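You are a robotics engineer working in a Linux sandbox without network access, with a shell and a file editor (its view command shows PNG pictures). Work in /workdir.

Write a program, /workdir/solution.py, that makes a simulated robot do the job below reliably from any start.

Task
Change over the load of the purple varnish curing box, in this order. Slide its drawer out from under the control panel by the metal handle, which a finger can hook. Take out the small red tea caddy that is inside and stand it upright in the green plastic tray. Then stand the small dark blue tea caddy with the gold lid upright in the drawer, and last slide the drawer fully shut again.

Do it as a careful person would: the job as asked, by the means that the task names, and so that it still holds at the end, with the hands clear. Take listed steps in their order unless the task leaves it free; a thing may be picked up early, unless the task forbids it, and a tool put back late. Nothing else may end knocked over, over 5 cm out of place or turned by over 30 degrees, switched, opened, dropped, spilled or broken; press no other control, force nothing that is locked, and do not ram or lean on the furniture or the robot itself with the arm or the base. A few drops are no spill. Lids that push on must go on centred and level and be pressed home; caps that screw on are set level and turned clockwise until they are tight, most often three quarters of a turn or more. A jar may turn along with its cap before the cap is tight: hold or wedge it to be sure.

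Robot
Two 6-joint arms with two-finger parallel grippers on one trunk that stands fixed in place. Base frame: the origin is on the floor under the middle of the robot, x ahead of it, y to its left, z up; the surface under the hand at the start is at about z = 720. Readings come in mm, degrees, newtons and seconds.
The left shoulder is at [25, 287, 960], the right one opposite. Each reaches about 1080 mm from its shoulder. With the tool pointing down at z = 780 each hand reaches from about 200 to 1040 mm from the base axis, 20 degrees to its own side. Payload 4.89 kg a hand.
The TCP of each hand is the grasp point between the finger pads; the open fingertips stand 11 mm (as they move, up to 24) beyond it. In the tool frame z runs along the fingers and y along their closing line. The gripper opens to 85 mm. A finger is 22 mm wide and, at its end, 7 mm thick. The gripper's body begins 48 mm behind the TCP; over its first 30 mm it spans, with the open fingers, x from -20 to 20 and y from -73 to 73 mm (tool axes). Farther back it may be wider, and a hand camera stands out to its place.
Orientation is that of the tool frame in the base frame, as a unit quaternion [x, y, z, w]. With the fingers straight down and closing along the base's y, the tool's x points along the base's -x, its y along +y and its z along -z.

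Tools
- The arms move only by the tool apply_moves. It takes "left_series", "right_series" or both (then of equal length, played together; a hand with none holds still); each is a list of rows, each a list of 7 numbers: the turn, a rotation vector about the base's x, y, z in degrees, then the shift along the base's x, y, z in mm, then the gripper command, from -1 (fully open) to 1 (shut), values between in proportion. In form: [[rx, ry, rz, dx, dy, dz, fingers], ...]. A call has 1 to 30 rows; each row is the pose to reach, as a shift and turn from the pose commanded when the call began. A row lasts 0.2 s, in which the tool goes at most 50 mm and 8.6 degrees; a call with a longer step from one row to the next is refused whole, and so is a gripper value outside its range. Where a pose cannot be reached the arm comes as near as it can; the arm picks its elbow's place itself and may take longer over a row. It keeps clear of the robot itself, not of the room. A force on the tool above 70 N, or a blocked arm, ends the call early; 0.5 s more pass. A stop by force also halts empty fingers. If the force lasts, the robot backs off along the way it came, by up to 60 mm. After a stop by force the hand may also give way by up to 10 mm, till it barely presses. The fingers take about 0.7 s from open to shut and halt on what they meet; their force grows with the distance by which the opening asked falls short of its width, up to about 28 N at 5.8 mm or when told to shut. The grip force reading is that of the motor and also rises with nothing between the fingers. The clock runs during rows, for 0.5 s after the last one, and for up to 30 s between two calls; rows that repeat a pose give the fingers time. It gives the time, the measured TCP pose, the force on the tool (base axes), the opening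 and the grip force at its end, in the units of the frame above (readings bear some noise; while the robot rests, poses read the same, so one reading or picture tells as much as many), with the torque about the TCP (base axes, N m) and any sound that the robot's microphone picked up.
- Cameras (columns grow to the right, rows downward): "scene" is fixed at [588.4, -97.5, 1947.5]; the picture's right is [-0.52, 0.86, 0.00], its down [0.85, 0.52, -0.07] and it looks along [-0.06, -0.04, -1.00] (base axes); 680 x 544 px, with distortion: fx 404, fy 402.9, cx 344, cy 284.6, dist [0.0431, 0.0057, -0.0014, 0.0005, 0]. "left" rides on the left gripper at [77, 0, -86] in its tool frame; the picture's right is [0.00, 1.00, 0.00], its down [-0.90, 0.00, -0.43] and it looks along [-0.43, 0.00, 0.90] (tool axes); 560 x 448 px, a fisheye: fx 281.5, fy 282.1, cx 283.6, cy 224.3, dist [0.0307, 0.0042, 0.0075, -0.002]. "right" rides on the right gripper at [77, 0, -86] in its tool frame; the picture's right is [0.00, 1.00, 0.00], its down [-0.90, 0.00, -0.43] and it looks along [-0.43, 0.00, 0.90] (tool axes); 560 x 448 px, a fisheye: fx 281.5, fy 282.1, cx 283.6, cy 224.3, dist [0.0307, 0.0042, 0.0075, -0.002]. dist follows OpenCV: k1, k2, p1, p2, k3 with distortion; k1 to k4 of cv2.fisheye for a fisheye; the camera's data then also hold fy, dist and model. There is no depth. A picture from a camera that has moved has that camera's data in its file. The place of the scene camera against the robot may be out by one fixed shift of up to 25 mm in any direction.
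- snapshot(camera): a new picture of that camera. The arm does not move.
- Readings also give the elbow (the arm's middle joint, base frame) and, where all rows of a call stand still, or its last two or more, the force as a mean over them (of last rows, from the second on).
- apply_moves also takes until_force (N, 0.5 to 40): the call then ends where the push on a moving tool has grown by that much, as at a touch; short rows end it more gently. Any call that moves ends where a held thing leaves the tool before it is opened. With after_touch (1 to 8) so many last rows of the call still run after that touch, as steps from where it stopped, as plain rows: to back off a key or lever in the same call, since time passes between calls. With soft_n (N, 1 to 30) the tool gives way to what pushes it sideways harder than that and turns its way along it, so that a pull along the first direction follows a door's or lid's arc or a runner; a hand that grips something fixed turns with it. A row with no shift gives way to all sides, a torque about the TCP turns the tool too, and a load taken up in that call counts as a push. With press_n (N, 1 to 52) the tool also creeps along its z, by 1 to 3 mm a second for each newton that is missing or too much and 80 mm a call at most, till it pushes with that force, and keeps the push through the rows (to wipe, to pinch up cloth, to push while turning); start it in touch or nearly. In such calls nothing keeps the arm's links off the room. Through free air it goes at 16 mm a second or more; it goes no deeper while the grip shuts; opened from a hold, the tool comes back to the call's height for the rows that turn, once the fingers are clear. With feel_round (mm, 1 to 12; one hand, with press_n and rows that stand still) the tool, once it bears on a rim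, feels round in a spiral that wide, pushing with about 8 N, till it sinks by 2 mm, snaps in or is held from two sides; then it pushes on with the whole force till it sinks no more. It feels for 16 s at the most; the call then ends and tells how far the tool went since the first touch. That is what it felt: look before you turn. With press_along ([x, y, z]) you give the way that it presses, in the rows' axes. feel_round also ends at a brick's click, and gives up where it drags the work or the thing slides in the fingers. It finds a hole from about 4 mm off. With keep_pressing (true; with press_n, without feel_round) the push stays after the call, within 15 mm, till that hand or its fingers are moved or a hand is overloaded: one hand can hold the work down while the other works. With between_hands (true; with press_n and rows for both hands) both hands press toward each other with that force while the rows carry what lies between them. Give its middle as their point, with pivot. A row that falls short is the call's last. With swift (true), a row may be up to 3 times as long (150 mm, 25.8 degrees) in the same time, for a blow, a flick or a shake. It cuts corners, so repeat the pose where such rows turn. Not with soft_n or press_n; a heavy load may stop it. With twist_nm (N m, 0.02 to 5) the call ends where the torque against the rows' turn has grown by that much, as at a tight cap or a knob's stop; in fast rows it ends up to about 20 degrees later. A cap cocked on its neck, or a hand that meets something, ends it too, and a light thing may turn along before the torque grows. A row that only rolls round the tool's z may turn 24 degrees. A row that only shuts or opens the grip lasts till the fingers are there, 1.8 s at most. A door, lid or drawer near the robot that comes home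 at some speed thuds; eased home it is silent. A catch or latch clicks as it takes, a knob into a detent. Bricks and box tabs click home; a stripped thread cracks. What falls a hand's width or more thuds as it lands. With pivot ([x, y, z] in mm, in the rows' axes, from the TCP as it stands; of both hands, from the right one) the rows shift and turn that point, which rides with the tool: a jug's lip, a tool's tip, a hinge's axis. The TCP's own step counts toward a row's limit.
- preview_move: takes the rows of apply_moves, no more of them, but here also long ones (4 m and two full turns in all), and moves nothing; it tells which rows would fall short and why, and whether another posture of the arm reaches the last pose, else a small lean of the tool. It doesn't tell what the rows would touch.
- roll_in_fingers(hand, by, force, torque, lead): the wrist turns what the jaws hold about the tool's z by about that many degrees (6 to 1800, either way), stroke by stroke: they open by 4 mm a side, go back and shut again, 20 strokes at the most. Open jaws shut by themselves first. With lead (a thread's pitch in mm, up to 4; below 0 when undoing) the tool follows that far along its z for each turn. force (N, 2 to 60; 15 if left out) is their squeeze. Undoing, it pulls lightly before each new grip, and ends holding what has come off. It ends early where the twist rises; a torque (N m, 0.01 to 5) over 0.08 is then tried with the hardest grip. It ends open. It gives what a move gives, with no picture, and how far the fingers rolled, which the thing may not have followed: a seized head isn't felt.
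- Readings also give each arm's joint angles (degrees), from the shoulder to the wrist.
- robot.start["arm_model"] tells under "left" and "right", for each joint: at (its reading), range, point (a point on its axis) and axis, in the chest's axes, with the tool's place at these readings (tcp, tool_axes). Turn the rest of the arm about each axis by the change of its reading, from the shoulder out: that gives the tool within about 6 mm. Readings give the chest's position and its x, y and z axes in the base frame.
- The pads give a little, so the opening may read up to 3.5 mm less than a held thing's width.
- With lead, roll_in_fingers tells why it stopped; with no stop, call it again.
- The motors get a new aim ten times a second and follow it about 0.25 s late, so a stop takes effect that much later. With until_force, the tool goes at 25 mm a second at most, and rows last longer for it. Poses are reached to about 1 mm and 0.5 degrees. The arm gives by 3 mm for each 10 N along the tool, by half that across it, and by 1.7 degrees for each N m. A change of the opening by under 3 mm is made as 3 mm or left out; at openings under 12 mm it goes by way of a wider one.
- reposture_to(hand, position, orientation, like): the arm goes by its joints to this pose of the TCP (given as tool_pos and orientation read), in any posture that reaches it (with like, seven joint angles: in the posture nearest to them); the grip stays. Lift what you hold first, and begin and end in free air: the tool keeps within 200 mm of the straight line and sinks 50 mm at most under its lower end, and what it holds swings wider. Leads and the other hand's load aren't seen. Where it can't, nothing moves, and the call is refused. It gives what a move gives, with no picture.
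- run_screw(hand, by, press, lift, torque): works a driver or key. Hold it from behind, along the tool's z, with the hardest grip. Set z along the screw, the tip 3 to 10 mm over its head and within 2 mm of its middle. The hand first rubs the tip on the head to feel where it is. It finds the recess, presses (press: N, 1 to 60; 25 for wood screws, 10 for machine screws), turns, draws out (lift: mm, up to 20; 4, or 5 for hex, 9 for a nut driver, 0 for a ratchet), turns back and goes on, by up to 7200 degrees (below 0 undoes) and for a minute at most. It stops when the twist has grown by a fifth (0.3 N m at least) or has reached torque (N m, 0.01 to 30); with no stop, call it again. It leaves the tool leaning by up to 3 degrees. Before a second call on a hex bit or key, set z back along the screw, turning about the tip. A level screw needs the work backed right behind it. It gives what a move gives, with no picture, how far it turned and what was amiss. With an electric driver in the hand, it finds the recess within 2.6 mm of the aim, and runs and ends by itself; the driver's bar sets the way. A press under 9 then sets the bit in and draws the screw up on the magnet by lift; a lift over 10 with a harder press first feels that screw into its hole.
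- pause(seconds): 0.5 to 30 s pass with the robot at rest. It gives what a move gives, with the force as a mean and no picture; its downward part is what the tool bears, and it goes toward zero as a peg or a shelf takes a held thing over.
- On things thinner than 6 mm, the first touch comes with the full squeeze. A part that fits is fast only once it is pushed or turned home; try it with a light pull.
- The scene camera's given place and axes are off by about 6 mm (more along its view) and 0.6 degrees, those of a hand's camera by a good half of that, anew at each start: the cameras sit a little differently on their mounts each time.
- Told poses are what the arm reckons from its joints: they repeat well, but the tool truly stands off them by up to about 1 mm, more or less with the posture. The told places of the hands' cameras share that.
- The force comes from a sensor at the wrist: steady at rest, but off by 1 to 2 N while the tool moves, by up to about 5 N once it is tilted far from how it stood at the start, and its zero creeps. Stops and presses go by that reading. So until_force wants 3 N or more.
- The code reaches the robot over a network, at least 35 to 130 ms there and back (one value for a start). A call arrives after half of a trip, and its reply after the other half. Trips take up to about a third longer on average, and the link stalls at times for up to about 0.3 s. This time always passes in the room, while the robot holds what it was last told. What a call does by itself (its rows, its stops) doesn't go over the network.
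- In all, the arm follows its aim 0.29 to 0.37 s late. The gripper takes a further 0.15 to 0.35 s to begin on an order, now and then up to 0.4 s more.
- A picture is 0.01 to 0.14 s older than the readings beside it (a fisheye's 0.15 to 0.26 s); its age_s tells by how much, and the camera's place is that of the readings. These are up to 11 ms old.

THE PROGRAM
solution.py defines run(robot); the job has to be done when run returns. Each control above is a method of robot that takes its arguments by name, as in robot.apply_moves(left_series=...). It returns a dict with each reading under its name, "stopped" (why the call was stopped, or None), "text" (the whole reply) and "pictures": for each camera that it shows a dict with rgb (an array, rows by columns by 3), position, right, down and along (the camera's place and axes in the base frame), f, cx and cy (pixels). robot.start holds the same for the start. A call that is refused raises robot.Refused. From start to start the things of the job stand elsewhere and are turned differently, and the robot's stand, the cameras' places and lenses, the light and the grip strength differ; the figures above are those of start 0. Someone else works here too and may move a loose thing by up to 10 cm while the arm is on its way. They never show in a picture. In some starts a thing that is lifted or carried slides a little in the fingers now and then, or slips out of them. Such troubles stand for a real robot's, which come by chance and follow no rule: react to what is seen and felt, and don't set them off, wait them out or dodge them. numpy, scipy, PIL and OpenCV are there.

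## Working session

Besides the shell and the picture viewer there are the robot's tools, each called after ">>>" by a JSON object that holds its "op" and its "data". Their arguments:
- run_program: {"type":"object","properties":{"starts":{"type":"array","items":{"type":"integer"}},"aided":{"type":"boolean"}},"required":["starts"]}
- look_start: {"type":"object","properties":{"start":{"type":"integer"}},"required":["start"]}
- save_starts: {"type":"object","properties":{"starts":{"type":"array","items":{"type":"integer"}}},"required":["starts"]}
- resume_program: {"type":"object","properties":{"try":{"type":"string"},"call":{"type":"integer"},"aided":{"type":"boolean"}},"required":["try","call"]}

Start 0 reads:
clock: 0.0
left_tool_pos: [538.6, 155.8, 1012.1]
left_orientation: [0.0, 1.0, 0.0, 0.001]
left_contact_force: [0.0, 0.0, 0.0]
left_ft_torque: [0.0, 0.0, 0.0]
left_finger_gap: 85.1
left_grasp_force: 0.0
left_joint angles: [14.7, 7.9, 0.0, 101.0, 109.0, 90.0, 14.7]
left_elbow: [115.0, 398.0, 1381.0]
right_tool_pos: [608.6, -363.3, 1065.5]
right_orientation: [0.0, 1.0, -0.002, 0.0]
right_contact_force: [0.0, 0.0, 0.0]
right_ft_torque: [0.0, 0.0, 0.0]
right_finger_gap: 85.1
right_grasp_force: 0.1
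right_joint angles: [-8.1, 6.8, 0.0, 94.2, 101.0, 90.2, -8.1]
right_elbow: [110.0, -420.1, 1381.9]
chest position: [-0.1, 0.0, 959.8]
chest axes: [[1.0, -0.0002, 0.0], [0.0002, 1.0, 0.0], [0.0, 0.0, 1.0]]
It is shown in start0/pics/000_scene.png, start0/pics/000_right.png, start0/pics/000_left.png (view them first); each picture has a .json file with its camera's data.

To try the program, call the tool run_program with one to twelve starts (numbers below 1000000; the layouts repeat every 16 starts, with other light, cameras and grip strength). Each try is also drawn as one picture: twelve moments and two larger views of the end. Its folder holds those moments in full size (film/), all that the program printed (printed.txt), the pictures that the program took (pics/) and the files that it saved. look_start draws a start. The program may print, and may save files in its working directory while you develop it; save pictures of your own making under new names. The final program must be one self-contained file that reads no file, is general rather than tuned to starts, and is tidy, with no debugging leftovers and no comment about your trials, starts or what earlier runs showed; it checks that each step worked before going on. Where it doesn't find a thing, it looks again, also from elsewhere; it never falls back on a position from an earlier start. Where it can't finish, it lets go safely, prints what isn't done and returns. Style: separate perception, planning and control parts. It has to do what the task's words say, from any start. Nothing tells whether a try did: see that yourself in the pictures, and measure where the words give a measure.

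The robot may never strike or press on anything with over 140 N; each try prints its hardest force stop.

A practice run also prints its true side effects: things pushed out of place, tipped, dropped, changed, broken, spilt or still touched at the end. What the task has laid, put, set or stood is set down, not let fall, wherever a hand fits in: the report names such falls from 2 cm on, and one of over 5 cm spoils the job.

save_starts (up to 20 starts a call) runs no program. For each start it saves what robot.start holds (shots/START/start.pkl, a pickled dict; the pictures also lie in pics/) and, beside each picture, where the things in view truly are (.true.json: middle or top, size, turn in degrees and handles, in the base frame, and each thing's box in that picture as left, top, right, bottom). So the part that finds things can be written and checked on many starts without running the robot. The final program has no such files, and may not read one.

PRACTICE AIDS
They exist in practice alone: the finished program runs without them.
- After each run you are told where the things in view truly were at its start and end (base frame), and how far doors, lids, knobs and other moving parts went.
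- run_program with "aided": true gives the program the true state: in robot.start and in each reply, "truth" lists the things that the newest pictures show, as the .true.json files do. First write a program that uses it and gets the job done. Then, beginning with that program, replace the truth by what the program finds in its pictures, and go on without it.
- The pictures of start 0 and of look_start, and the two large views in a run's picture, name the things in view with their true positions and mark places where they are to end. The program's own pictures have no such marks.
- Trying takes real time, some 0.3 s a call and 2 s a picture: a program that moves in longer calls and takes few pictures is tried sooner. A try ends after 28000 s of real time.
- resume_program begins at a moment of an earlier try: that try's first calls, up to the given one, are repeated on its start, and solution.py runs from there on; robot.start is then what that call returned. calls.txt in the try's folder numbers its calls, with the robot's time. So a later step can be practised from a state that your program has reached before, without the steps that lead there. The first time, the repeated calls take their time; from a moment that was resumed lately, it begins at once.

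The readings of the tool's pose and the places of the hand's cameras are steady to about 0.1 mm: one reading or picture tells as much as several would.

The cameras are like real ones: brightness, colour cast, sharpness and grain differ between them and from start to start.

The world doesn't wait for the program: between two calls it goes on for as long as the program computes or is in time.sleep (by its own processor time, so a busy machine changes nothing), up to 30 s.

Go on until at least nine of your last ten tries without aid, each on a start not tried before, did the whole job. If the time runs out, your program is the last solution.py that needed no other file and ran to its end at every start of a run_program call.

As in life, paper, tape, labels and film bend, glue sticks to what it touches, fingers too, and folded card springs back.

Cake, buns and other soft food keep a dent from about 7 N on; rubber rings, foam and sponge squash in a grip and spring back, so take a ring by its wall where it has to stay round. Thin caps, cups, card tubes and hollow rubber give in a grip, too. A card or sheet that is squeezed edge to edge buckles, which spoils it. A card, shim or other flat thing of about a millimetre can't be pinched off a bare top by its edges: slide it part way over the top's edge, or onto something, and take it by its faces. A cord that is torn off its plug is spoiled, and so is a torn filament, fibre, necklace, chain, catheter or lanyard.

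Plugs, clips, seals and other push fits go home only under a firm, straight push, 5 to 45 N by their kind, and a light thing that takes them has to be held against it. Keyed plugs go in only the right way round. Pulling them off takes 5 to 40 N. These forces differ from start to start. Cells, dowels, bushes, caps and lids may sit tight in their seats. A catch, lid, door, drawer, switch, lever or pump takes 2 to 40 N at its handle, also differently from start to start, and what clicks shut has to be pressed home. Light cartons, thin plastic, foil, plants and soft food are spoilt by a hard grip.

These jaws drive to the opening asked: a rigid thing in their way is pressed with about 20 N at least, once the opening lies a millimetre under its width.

```bash
cd /workdir; ls -laR . | head -50; for f in start0/pics/*.json; do echo $f; cat $f; echo; done; nproc; python3 -c "import cv2, numpy, scipy; print(cv2.__version__, numpy.__version__, scipy.__version__)"
```

```text
.:
total 16
drwxr-xr-x  4 agent agent 4096 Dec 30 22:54 .
drwxr-xr-x 22 root  root  4096 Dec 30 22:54 ..
drwxr-xr-x  2 agent agent 4096 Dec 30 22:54 pics
drwxr-xr-x  3 agent agent 4096 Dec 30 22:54 start0

./pics:
total 8
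drwxr-xr-x 2 agent agent 4096 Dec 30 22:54 .
drwxr-xr-x 4 agent agent 4096 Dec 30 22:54 ..

./start0:
total 12
drwxr-xr-x 3 agent agent 4096 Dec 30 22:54 .
drwxr-xr-x 4 agent agent 4096 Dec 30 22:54 ..
drwxr-xr-x 2 agent agent 4096 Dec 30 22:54 pics

./start0/pics:
total 1136
drwxr-xr-x 2 agent agent   4096 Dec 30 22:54 .
drwxr-xr-x 3 agent agent   4096 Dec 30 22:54 ..
-rw-r--r-- 1 agent agent    266 Jan  1  1970 000_left.json
-rw-r--r-- 1 agent agent 373337 Jan  1  1970 000_left.png
-rw-r--r-- 1 agent agent    271 Jan  1  1970 000_right.json
-rw-r--r-- 1 agent agent 302378 Jan  1  1970 000_right.png
-rw-r--r-- 1 agent agent    273 Jan  1  1970 000_scene.json
-rw-r--r-- 1 agent agent 462128 Jan  1  1970 000_scene.png
start0/pics/000_left.json
{"position": [461.7, 155.9, 1098.2], "right": [-0.0, 1.0, 0.0005], "down": [0.9023, -0.0002, 0.4309], "along": [0.4309, 0.0003, -0.9023], "f": 281.5, "cx": 283.6, "cy": 224.3, "fy": 282.1, "dist": [0.0307, 0.0042, 0.0075, -0.002], "model": "fisheye", "age_s": 0.225}
start0/pics/000_right.json
{"position": [531.7, -362.9, 1151.9], "right": [-0.0008, 1.0, -0.0023], "down": [0.9027, 0.0017, 0.4303], "along": [0.4303, -0.0019, -0.9027], "f": 281.5, "cx": 283.6, "cy": 224.3, "fy": 282.1, "dist": [0.0307, 0.0042, 0.0075, -0.002], "model": "fisheye", "age_s": 0.232}
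start0/pics/000_scene.json
{"position": [588.4, -97.5, 1947.5], "right": [-0.5163, 0.8564, 0.0], "down": [0.8543, 0.515, -0.0705], "along": [-0.0604, -0.0364, -0.9975], "f": 404.0, "cx": 344.0, "cy": 284.6, "fy": 402.9, "dist": [0.0431, 0.0057, -0.0014, 0.0005, 0], "model": "radial", "age_s": 0.025}
2
4.12.0 2.3.5 1.16.1
```

View /workdir/start0/pics/000_scene.png

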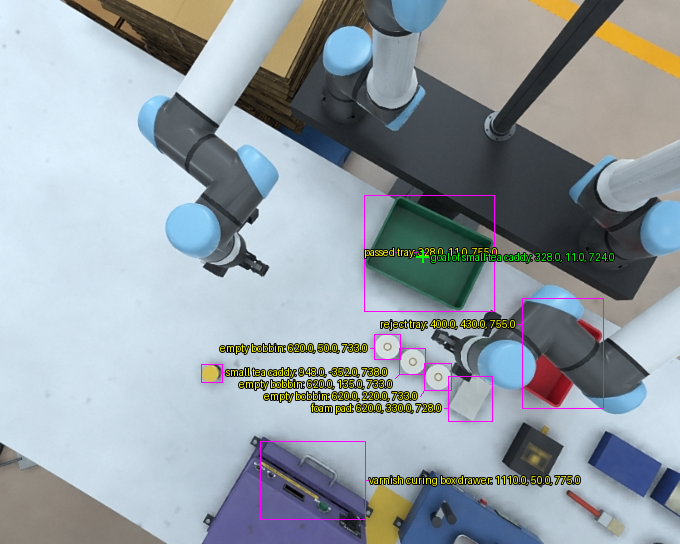

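View /workdir/start0/pics/000_right.png

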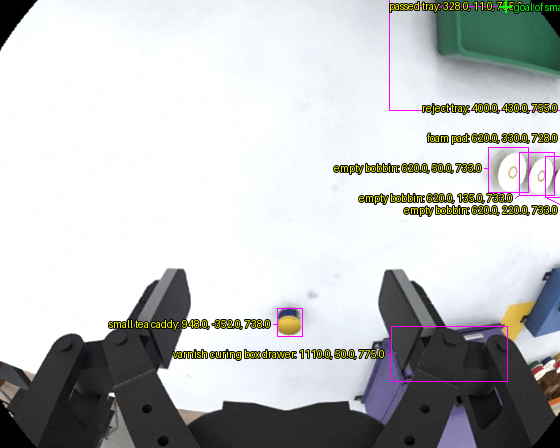

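View /workdir/start0/pics/000_left.png

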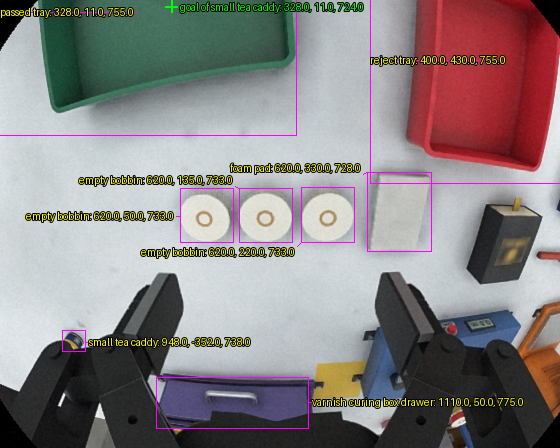

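>>> {"op": "save_starts", "data": {"starts": [0,1,2,3,4,5,6,7,8,9,10,11,12,13,14,15]}}

```text
shots/0: start.pkl, pics/000_scene.true.json, pics/000_right.true.json, pics/000_left.true.json
shots/1: start.pkl, pics/000_scene.true.json, pics/000_right.true.json, pics/000_left.true.json
shots/2: start.pkl, pics/000_scene.true.json, pics/000_right.true.json, pics/000_left.true.json
shots/3: start.pkl, pics/000_scene.true.json, pics/000_right.true.json, pics/000_left.true.json
shots/4: start.pkl, pics/000_scene.true.json, pics/000_right.true.json, pics/000_left.true.json
shots/5: start.pkl, pics/000_scene.true.json, pics/000_right.true.json, pics/000_left.true.json
shots/6: start.pkl, pics/000_scene.true.json, pics/000_right.true.json, pics/000_left.true.json
shots/7: start.pkl, pics/000_scene.true.json, pics/000_right.true.json, pics/000_left.true.json
shots/8: start.pkl, pics/000_scene.true.json, pics/000_right.true.json, pics/000_left.true.json
shots/9: start.pkl, pics/000_scene.true.json, pics/000_right.true.json, pics/000_left.true.json
shots/10: start.pkl, pics/000_scene.true.json, pics/000_right.true.json, pics/000_left.true.json
shots/11: start.pkl, pics/000_scene.true.json, pics/000_right.true.json, pics/000_left.true.json
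shots/12: start.pkl, pics/000_scene.true.json, pics/000_right.true.json, pics/000_left.true.json
shots/13: start.pkl, pics/000_scene.true.json, pics/000_right.true.json, pics/000_left.true.json
shots/14: start.pkl, pics/000_scene.true.json, pics/000_right.true.json, pics/000_left.true.json
shots/15: start.pkl, pics/000_scene.true.json, pics/000_right.true.json, pics/000_left.true.json
```

```bash
cd /workdir; ls -R shots/0; cat shots/0/pics/000_scene.true.json; echo; python3 -c "
import pickle
s=pickle.load(open('shots/0/start.pkl','rb'))
for k,v in s.items():
    if k=='pictures':
        for c,p in v.items(): print(c,{a:(b if a!='rgb' else b.shape) for a,b in p.items()})
    else: print(k,repr(v))
"
```

```text
shots/0:
pics
start.pkl

shots/0/pics:
000_left.json
000_left.png
000_left.true.json
000_right.json
000_right.png
000_right.true.json
000_scene.json
000_scene.png
000_scene.true.json
{"time_s": 0.0, "things": [{"name": "varnish curing box drawer", "centre": [1110.0, 50.0, 775.0], "handles": [[989.0, 50.0, 788.0]], "moves": "slides", "axis": [-1.0, 0.0, 0.0], "now": 0.0, "shut_open": [0.0, 200.0], "box": [260, 441, 365, 519]}, {"name": "pass tray", "top": [328.0, 11.0, 724.0], "size": [294.0, 214.0], "yaw": -86.0}, {"name": "small tea caddy", "centre": [948.0, -352.0, 738.0], "size": [48.0, 48.0, 36.0], "yaw": 148.0, "tilt": 0, "foot_top_z": [720.0, 756.0], "box": [201, 364, 222, 382]}, {"name": "empty bobbin", "centre": [620.0, 135.0, 733.0], "size": [72.0, 72.0, 26.0], "yaw": -172.0, "tilt": 0, "foot_top_z": [720.0, 746.0], "box": [399, 348, 425, 374]}, {"name": "empty bobbin", "centre": [620.0, 220.0, 733.0], "size": [72.0, 72.0, 26.0], "yaw": -24.0, "tilt": 0, "foot_top_z": [720.0, 746.0], "box": [424, 363, 451, 390]}, {"name": "empty bobbin", "centre": [620.0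, 50.0, 733.0], "size": [72.0, 72.0, 26.0], "yaw": 97.0, "tilt": 0, "foot_top_z": [720.0, 746.0], "box": [374, 334, 400, 359]}, {"name": "foam pad", "centre": [620.0, 330.0, 728.0], "corners": [[679.0, 291.0, 729.0], [679.0, 369.0, 729.0], [561.0, 369.0, 729.0], [561.0, 291.0, 729.0]], "top_z": 736.0, "box": [448, 376, 492, 421]}, {"name": "passed tray", "centre": [328.0, 11.0, 755.0], "size": [300.0, 220.0, 70.0], "yaw": -86.0, "tilt": 0, "foot_top_z": [720.0, 790.0], "box": [364, 195, 494, 311]}, {"name": "reject tray", "centre": [400.0, 430.0, 755.0], "size": [200.0, 240.0, 70.0], "yaw": -92.0, "tilt": 0, "foot_top_z": [720.0, 790.0], "box": [522, 298, 603, 408]}]}
stopped None
text 'clock: 0.0\nleft_tool_pos: [538.6, 155.8, 1012.1]\nleft_orientation: [0.0, 1.0, 0.0, 0.001]\nleft_contact_force: [0.0, 0.0, 0.0]\nleft_ft_torque: [0.0, 0.0, 0.0]\nleft_finger_gap: 85.1\nleft_grasp_force: 0.0\nleft_joint angles: [14.7, 7.9, 0.0, 101.0, 109.0, 90.0, 14.7]\nleft_elbow: [115.0, 398.0, 1381.0]\nright_tool_pos: [608.6, -363.3, 1065.5]\nright_orientation: [0.0, 1.0, -0.002, 0.0]\nright_contact_force: [0.0, 0.0, 0.0]\nright_ft_torque: [0.0, 0.0, 0.0]\nright_finger_gap: 85.1\nright_grasp_force: 0.1\nright_joint angles: [-8.1, 6.8, 0.0, 94.2, 101.0, 90.2, -8.1]\nright_elbow: [110.0, -420.1, 1381.9]\nchest position: [-0.1, 0.0, 959.8]\nchest axes: [[1.0, -0.0002, 0.0], [0.0002, 1.0, 0.0], [0.0, 0.0, 1.0]]'
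clock 0.0
left_tool_pos [538.6, 155.8, 1012.1]
left_orientation [0.0, 1.0, 0.0, 0.001]
left_contact_force [0.0, 0.0, 0.0]
left_ft_torque [0.0, 0.0, 0.0]
left_finger_gap 85.1
left_grasp_force 0.0
left_joint angles [14.7, 7.9, 0.0, 101.0, 109.0, 90.0, 14.7]
left_elbow [115.0, 398.0, 1381.0]
right_tool_pos [608.6, -363.3, 1065.5]
right_orientation [0.0, 1.0, -0.002, 0.0]
right_contact_force [0.0, 0.0, 0.0]
right_ft_torque [0.0, 0.0, 0.0]
right_finger_gap 85.1
right_grasp_force 0.1
right_joint angles [-8.1, 6.8, 0.0, 94.2, 101.0, 90.2, -8.1]
right_elbow [110.0, -420.1, 1381.9]
chest position [-0.1, 0.0, 959.8]
chest axes [[1.0, -0.0002, 0.0], [0.0002, 1.0, 0.0], [0.0, 0.0, 1.0]]
scene {'position': array([ 588.4,  -97.5, 1947.5]), 'right': array([-0.5163,  0.8564,  0.    ]), 'down': array([ 0.8543,  0.515 , -0.0705]), 'along': array([-0.0604, -0.0364, -0.9975]), 'f': 404.0, 'cx': 344.0, 'cy': 284.6, 'fy': 402.9, 'dist': array([ 0.0431,  0.0057, -0.0014,  0.0005,  0.    ]), 'model': 'radial', 'age_s': 0.025, 'rgb': (544, 680, 3)}
right {'position': array([ 531.7, -362.9, 1151.9]), 'right': array([-8.0e-04,  1.0e+00, -2.3e-03]), 'down': array([0.9027, 0.0017, 0.4303]), 'along': array([ 0.4303, -0.0019, -0.9027]), 'f': 281.5, 'cx': 283.6, 'cy': 224.3, 'fy': 282.1, 'dist': array([ 0.0307,  0.0042,  0.0075, -0.002 ]), 'model': 'fisheye', 'age_s': 0.232, 'rgb': (448, 560, 3)}
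left {'position': array([ 461.7,  155.9, 1098.2]), 'right': array([-0.e+00,  1.e+00,  5.e-04]), 'down': array([ 9.023e-01, -2.000e-04,  4.309e-01]), 'along': array([ 4.309e-01,  3.000e-04, -9.023e-01]), 'f': 281.5, 'cx': 283.6, 'cy': 224.3, 'fy': 282.1, 'dist': array([ 0.0307,  0.0042,  0.0075, -0.002 ]), 'model': 'fisheye', 'age_s': 0.225, 'rgb': (448, 560, 3)}
arm_model {'left': {'at': [14.7, 7.93, 0.0, 100.96, 108.98, 90.0, 14.71], 'range': [[-170.0, 170.0], [-95.0, 112.0], [0.0, 0.0], [2.0, 164.0], [-66.0, 273.0], [-170.0, 170.0], [-175.0, 175.0]], 'point': [[60.0, 420.0, 0.0], [25.0, 286.5, 0.0], [25.0, 286.5, 0.0], [114.9, 398.3, 420.9], [473.7, 304.2, 294.0], [441.5, 181.4, 294.0], [538.3, 156.0, 194.2]], 'axis': [[0.0, 0.0, -1.0], [0.2538, 0.9673, 0.0], [0.0, 0.0, 0.0], [0.2538, 0.9673, 0.0], [-0.2538, -0.9673, 0.0], [0.9673, -0.2538, 0.0015], [-0.0015, 0.0003, 1.0]], 'slides': [False, False, False, False, False, False, False], 'tcp': [538.5, 155.9, 52.1], 'tool_axes': [[-1.0, -0.0001, -0.0015], [-0.0001, 1.0, -0.0003], [0.0015, -0.0003, -1.0]]}, 'right': {'at': [-8.08, 6.77, 0.0, 94.19, 101.02, 90.17, -8.1], 'range': [[-170.0, 170.0], [-95.0, 112.0], [0.0, 0.0], [2.0, 164.0], [-66.0, 273.0], [-170.0, 170.0], [-175.0, 175.0]], 'point': [[60.0, -420.0, 0.0], [79.4, -283.4, 0.0], [79.4, -283.4, 0.0], [110.6, -420.1, 422.0], [491.6, -474.2, 347.5], [509.4, -348.5, 347.5], [608.5, -362.8, 247.6]], 'axis': [[0.0, 0.0, 1.0], [0.1406, 0.9901, 0.0], [0.0, 0.0, 0.0], [0.1406, 0.9901, 0.0], [-0.1406, -0.9901, 0.0], [-0.9901, 0.1406, -0.0011], [0.0007, -0.0031, -1.0]], 'slides': [False, False, False, False, False, False, False], 'tcp': [608.6, -363.3, 105.6], 'tool_axes': [[-1.0, -0.0004, -0.0007], [-0.0004, 1.0, -0.0031], [0.0007, -0.0031, -1.0]]}}
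```

```bash
cd /workdir; mkdir -p dev; python3 -c "
import pickle, numpy as np, cv2
for b in range(4):
    ims=[]
    for i in range(4*b,4*b+4):
        s=pickle.load(open(f'shots/{i}/start.pkl','rb'))
        im=s['pictures']['scene']['rgb'].copy()
        im=cv2.resize(im,(680,544))
        cv2.putText(im,str(i),(10,30),0,1,(255,0,0),2)
        ims.append(im)
    m=np.vstack([np.hstack(ims[:2]),np.hstack(ims[2:])])
    cv2.imwrite(f'dev/scenes{b}.png',m[:,:,::-1])
"
```

```text
(no output)
```

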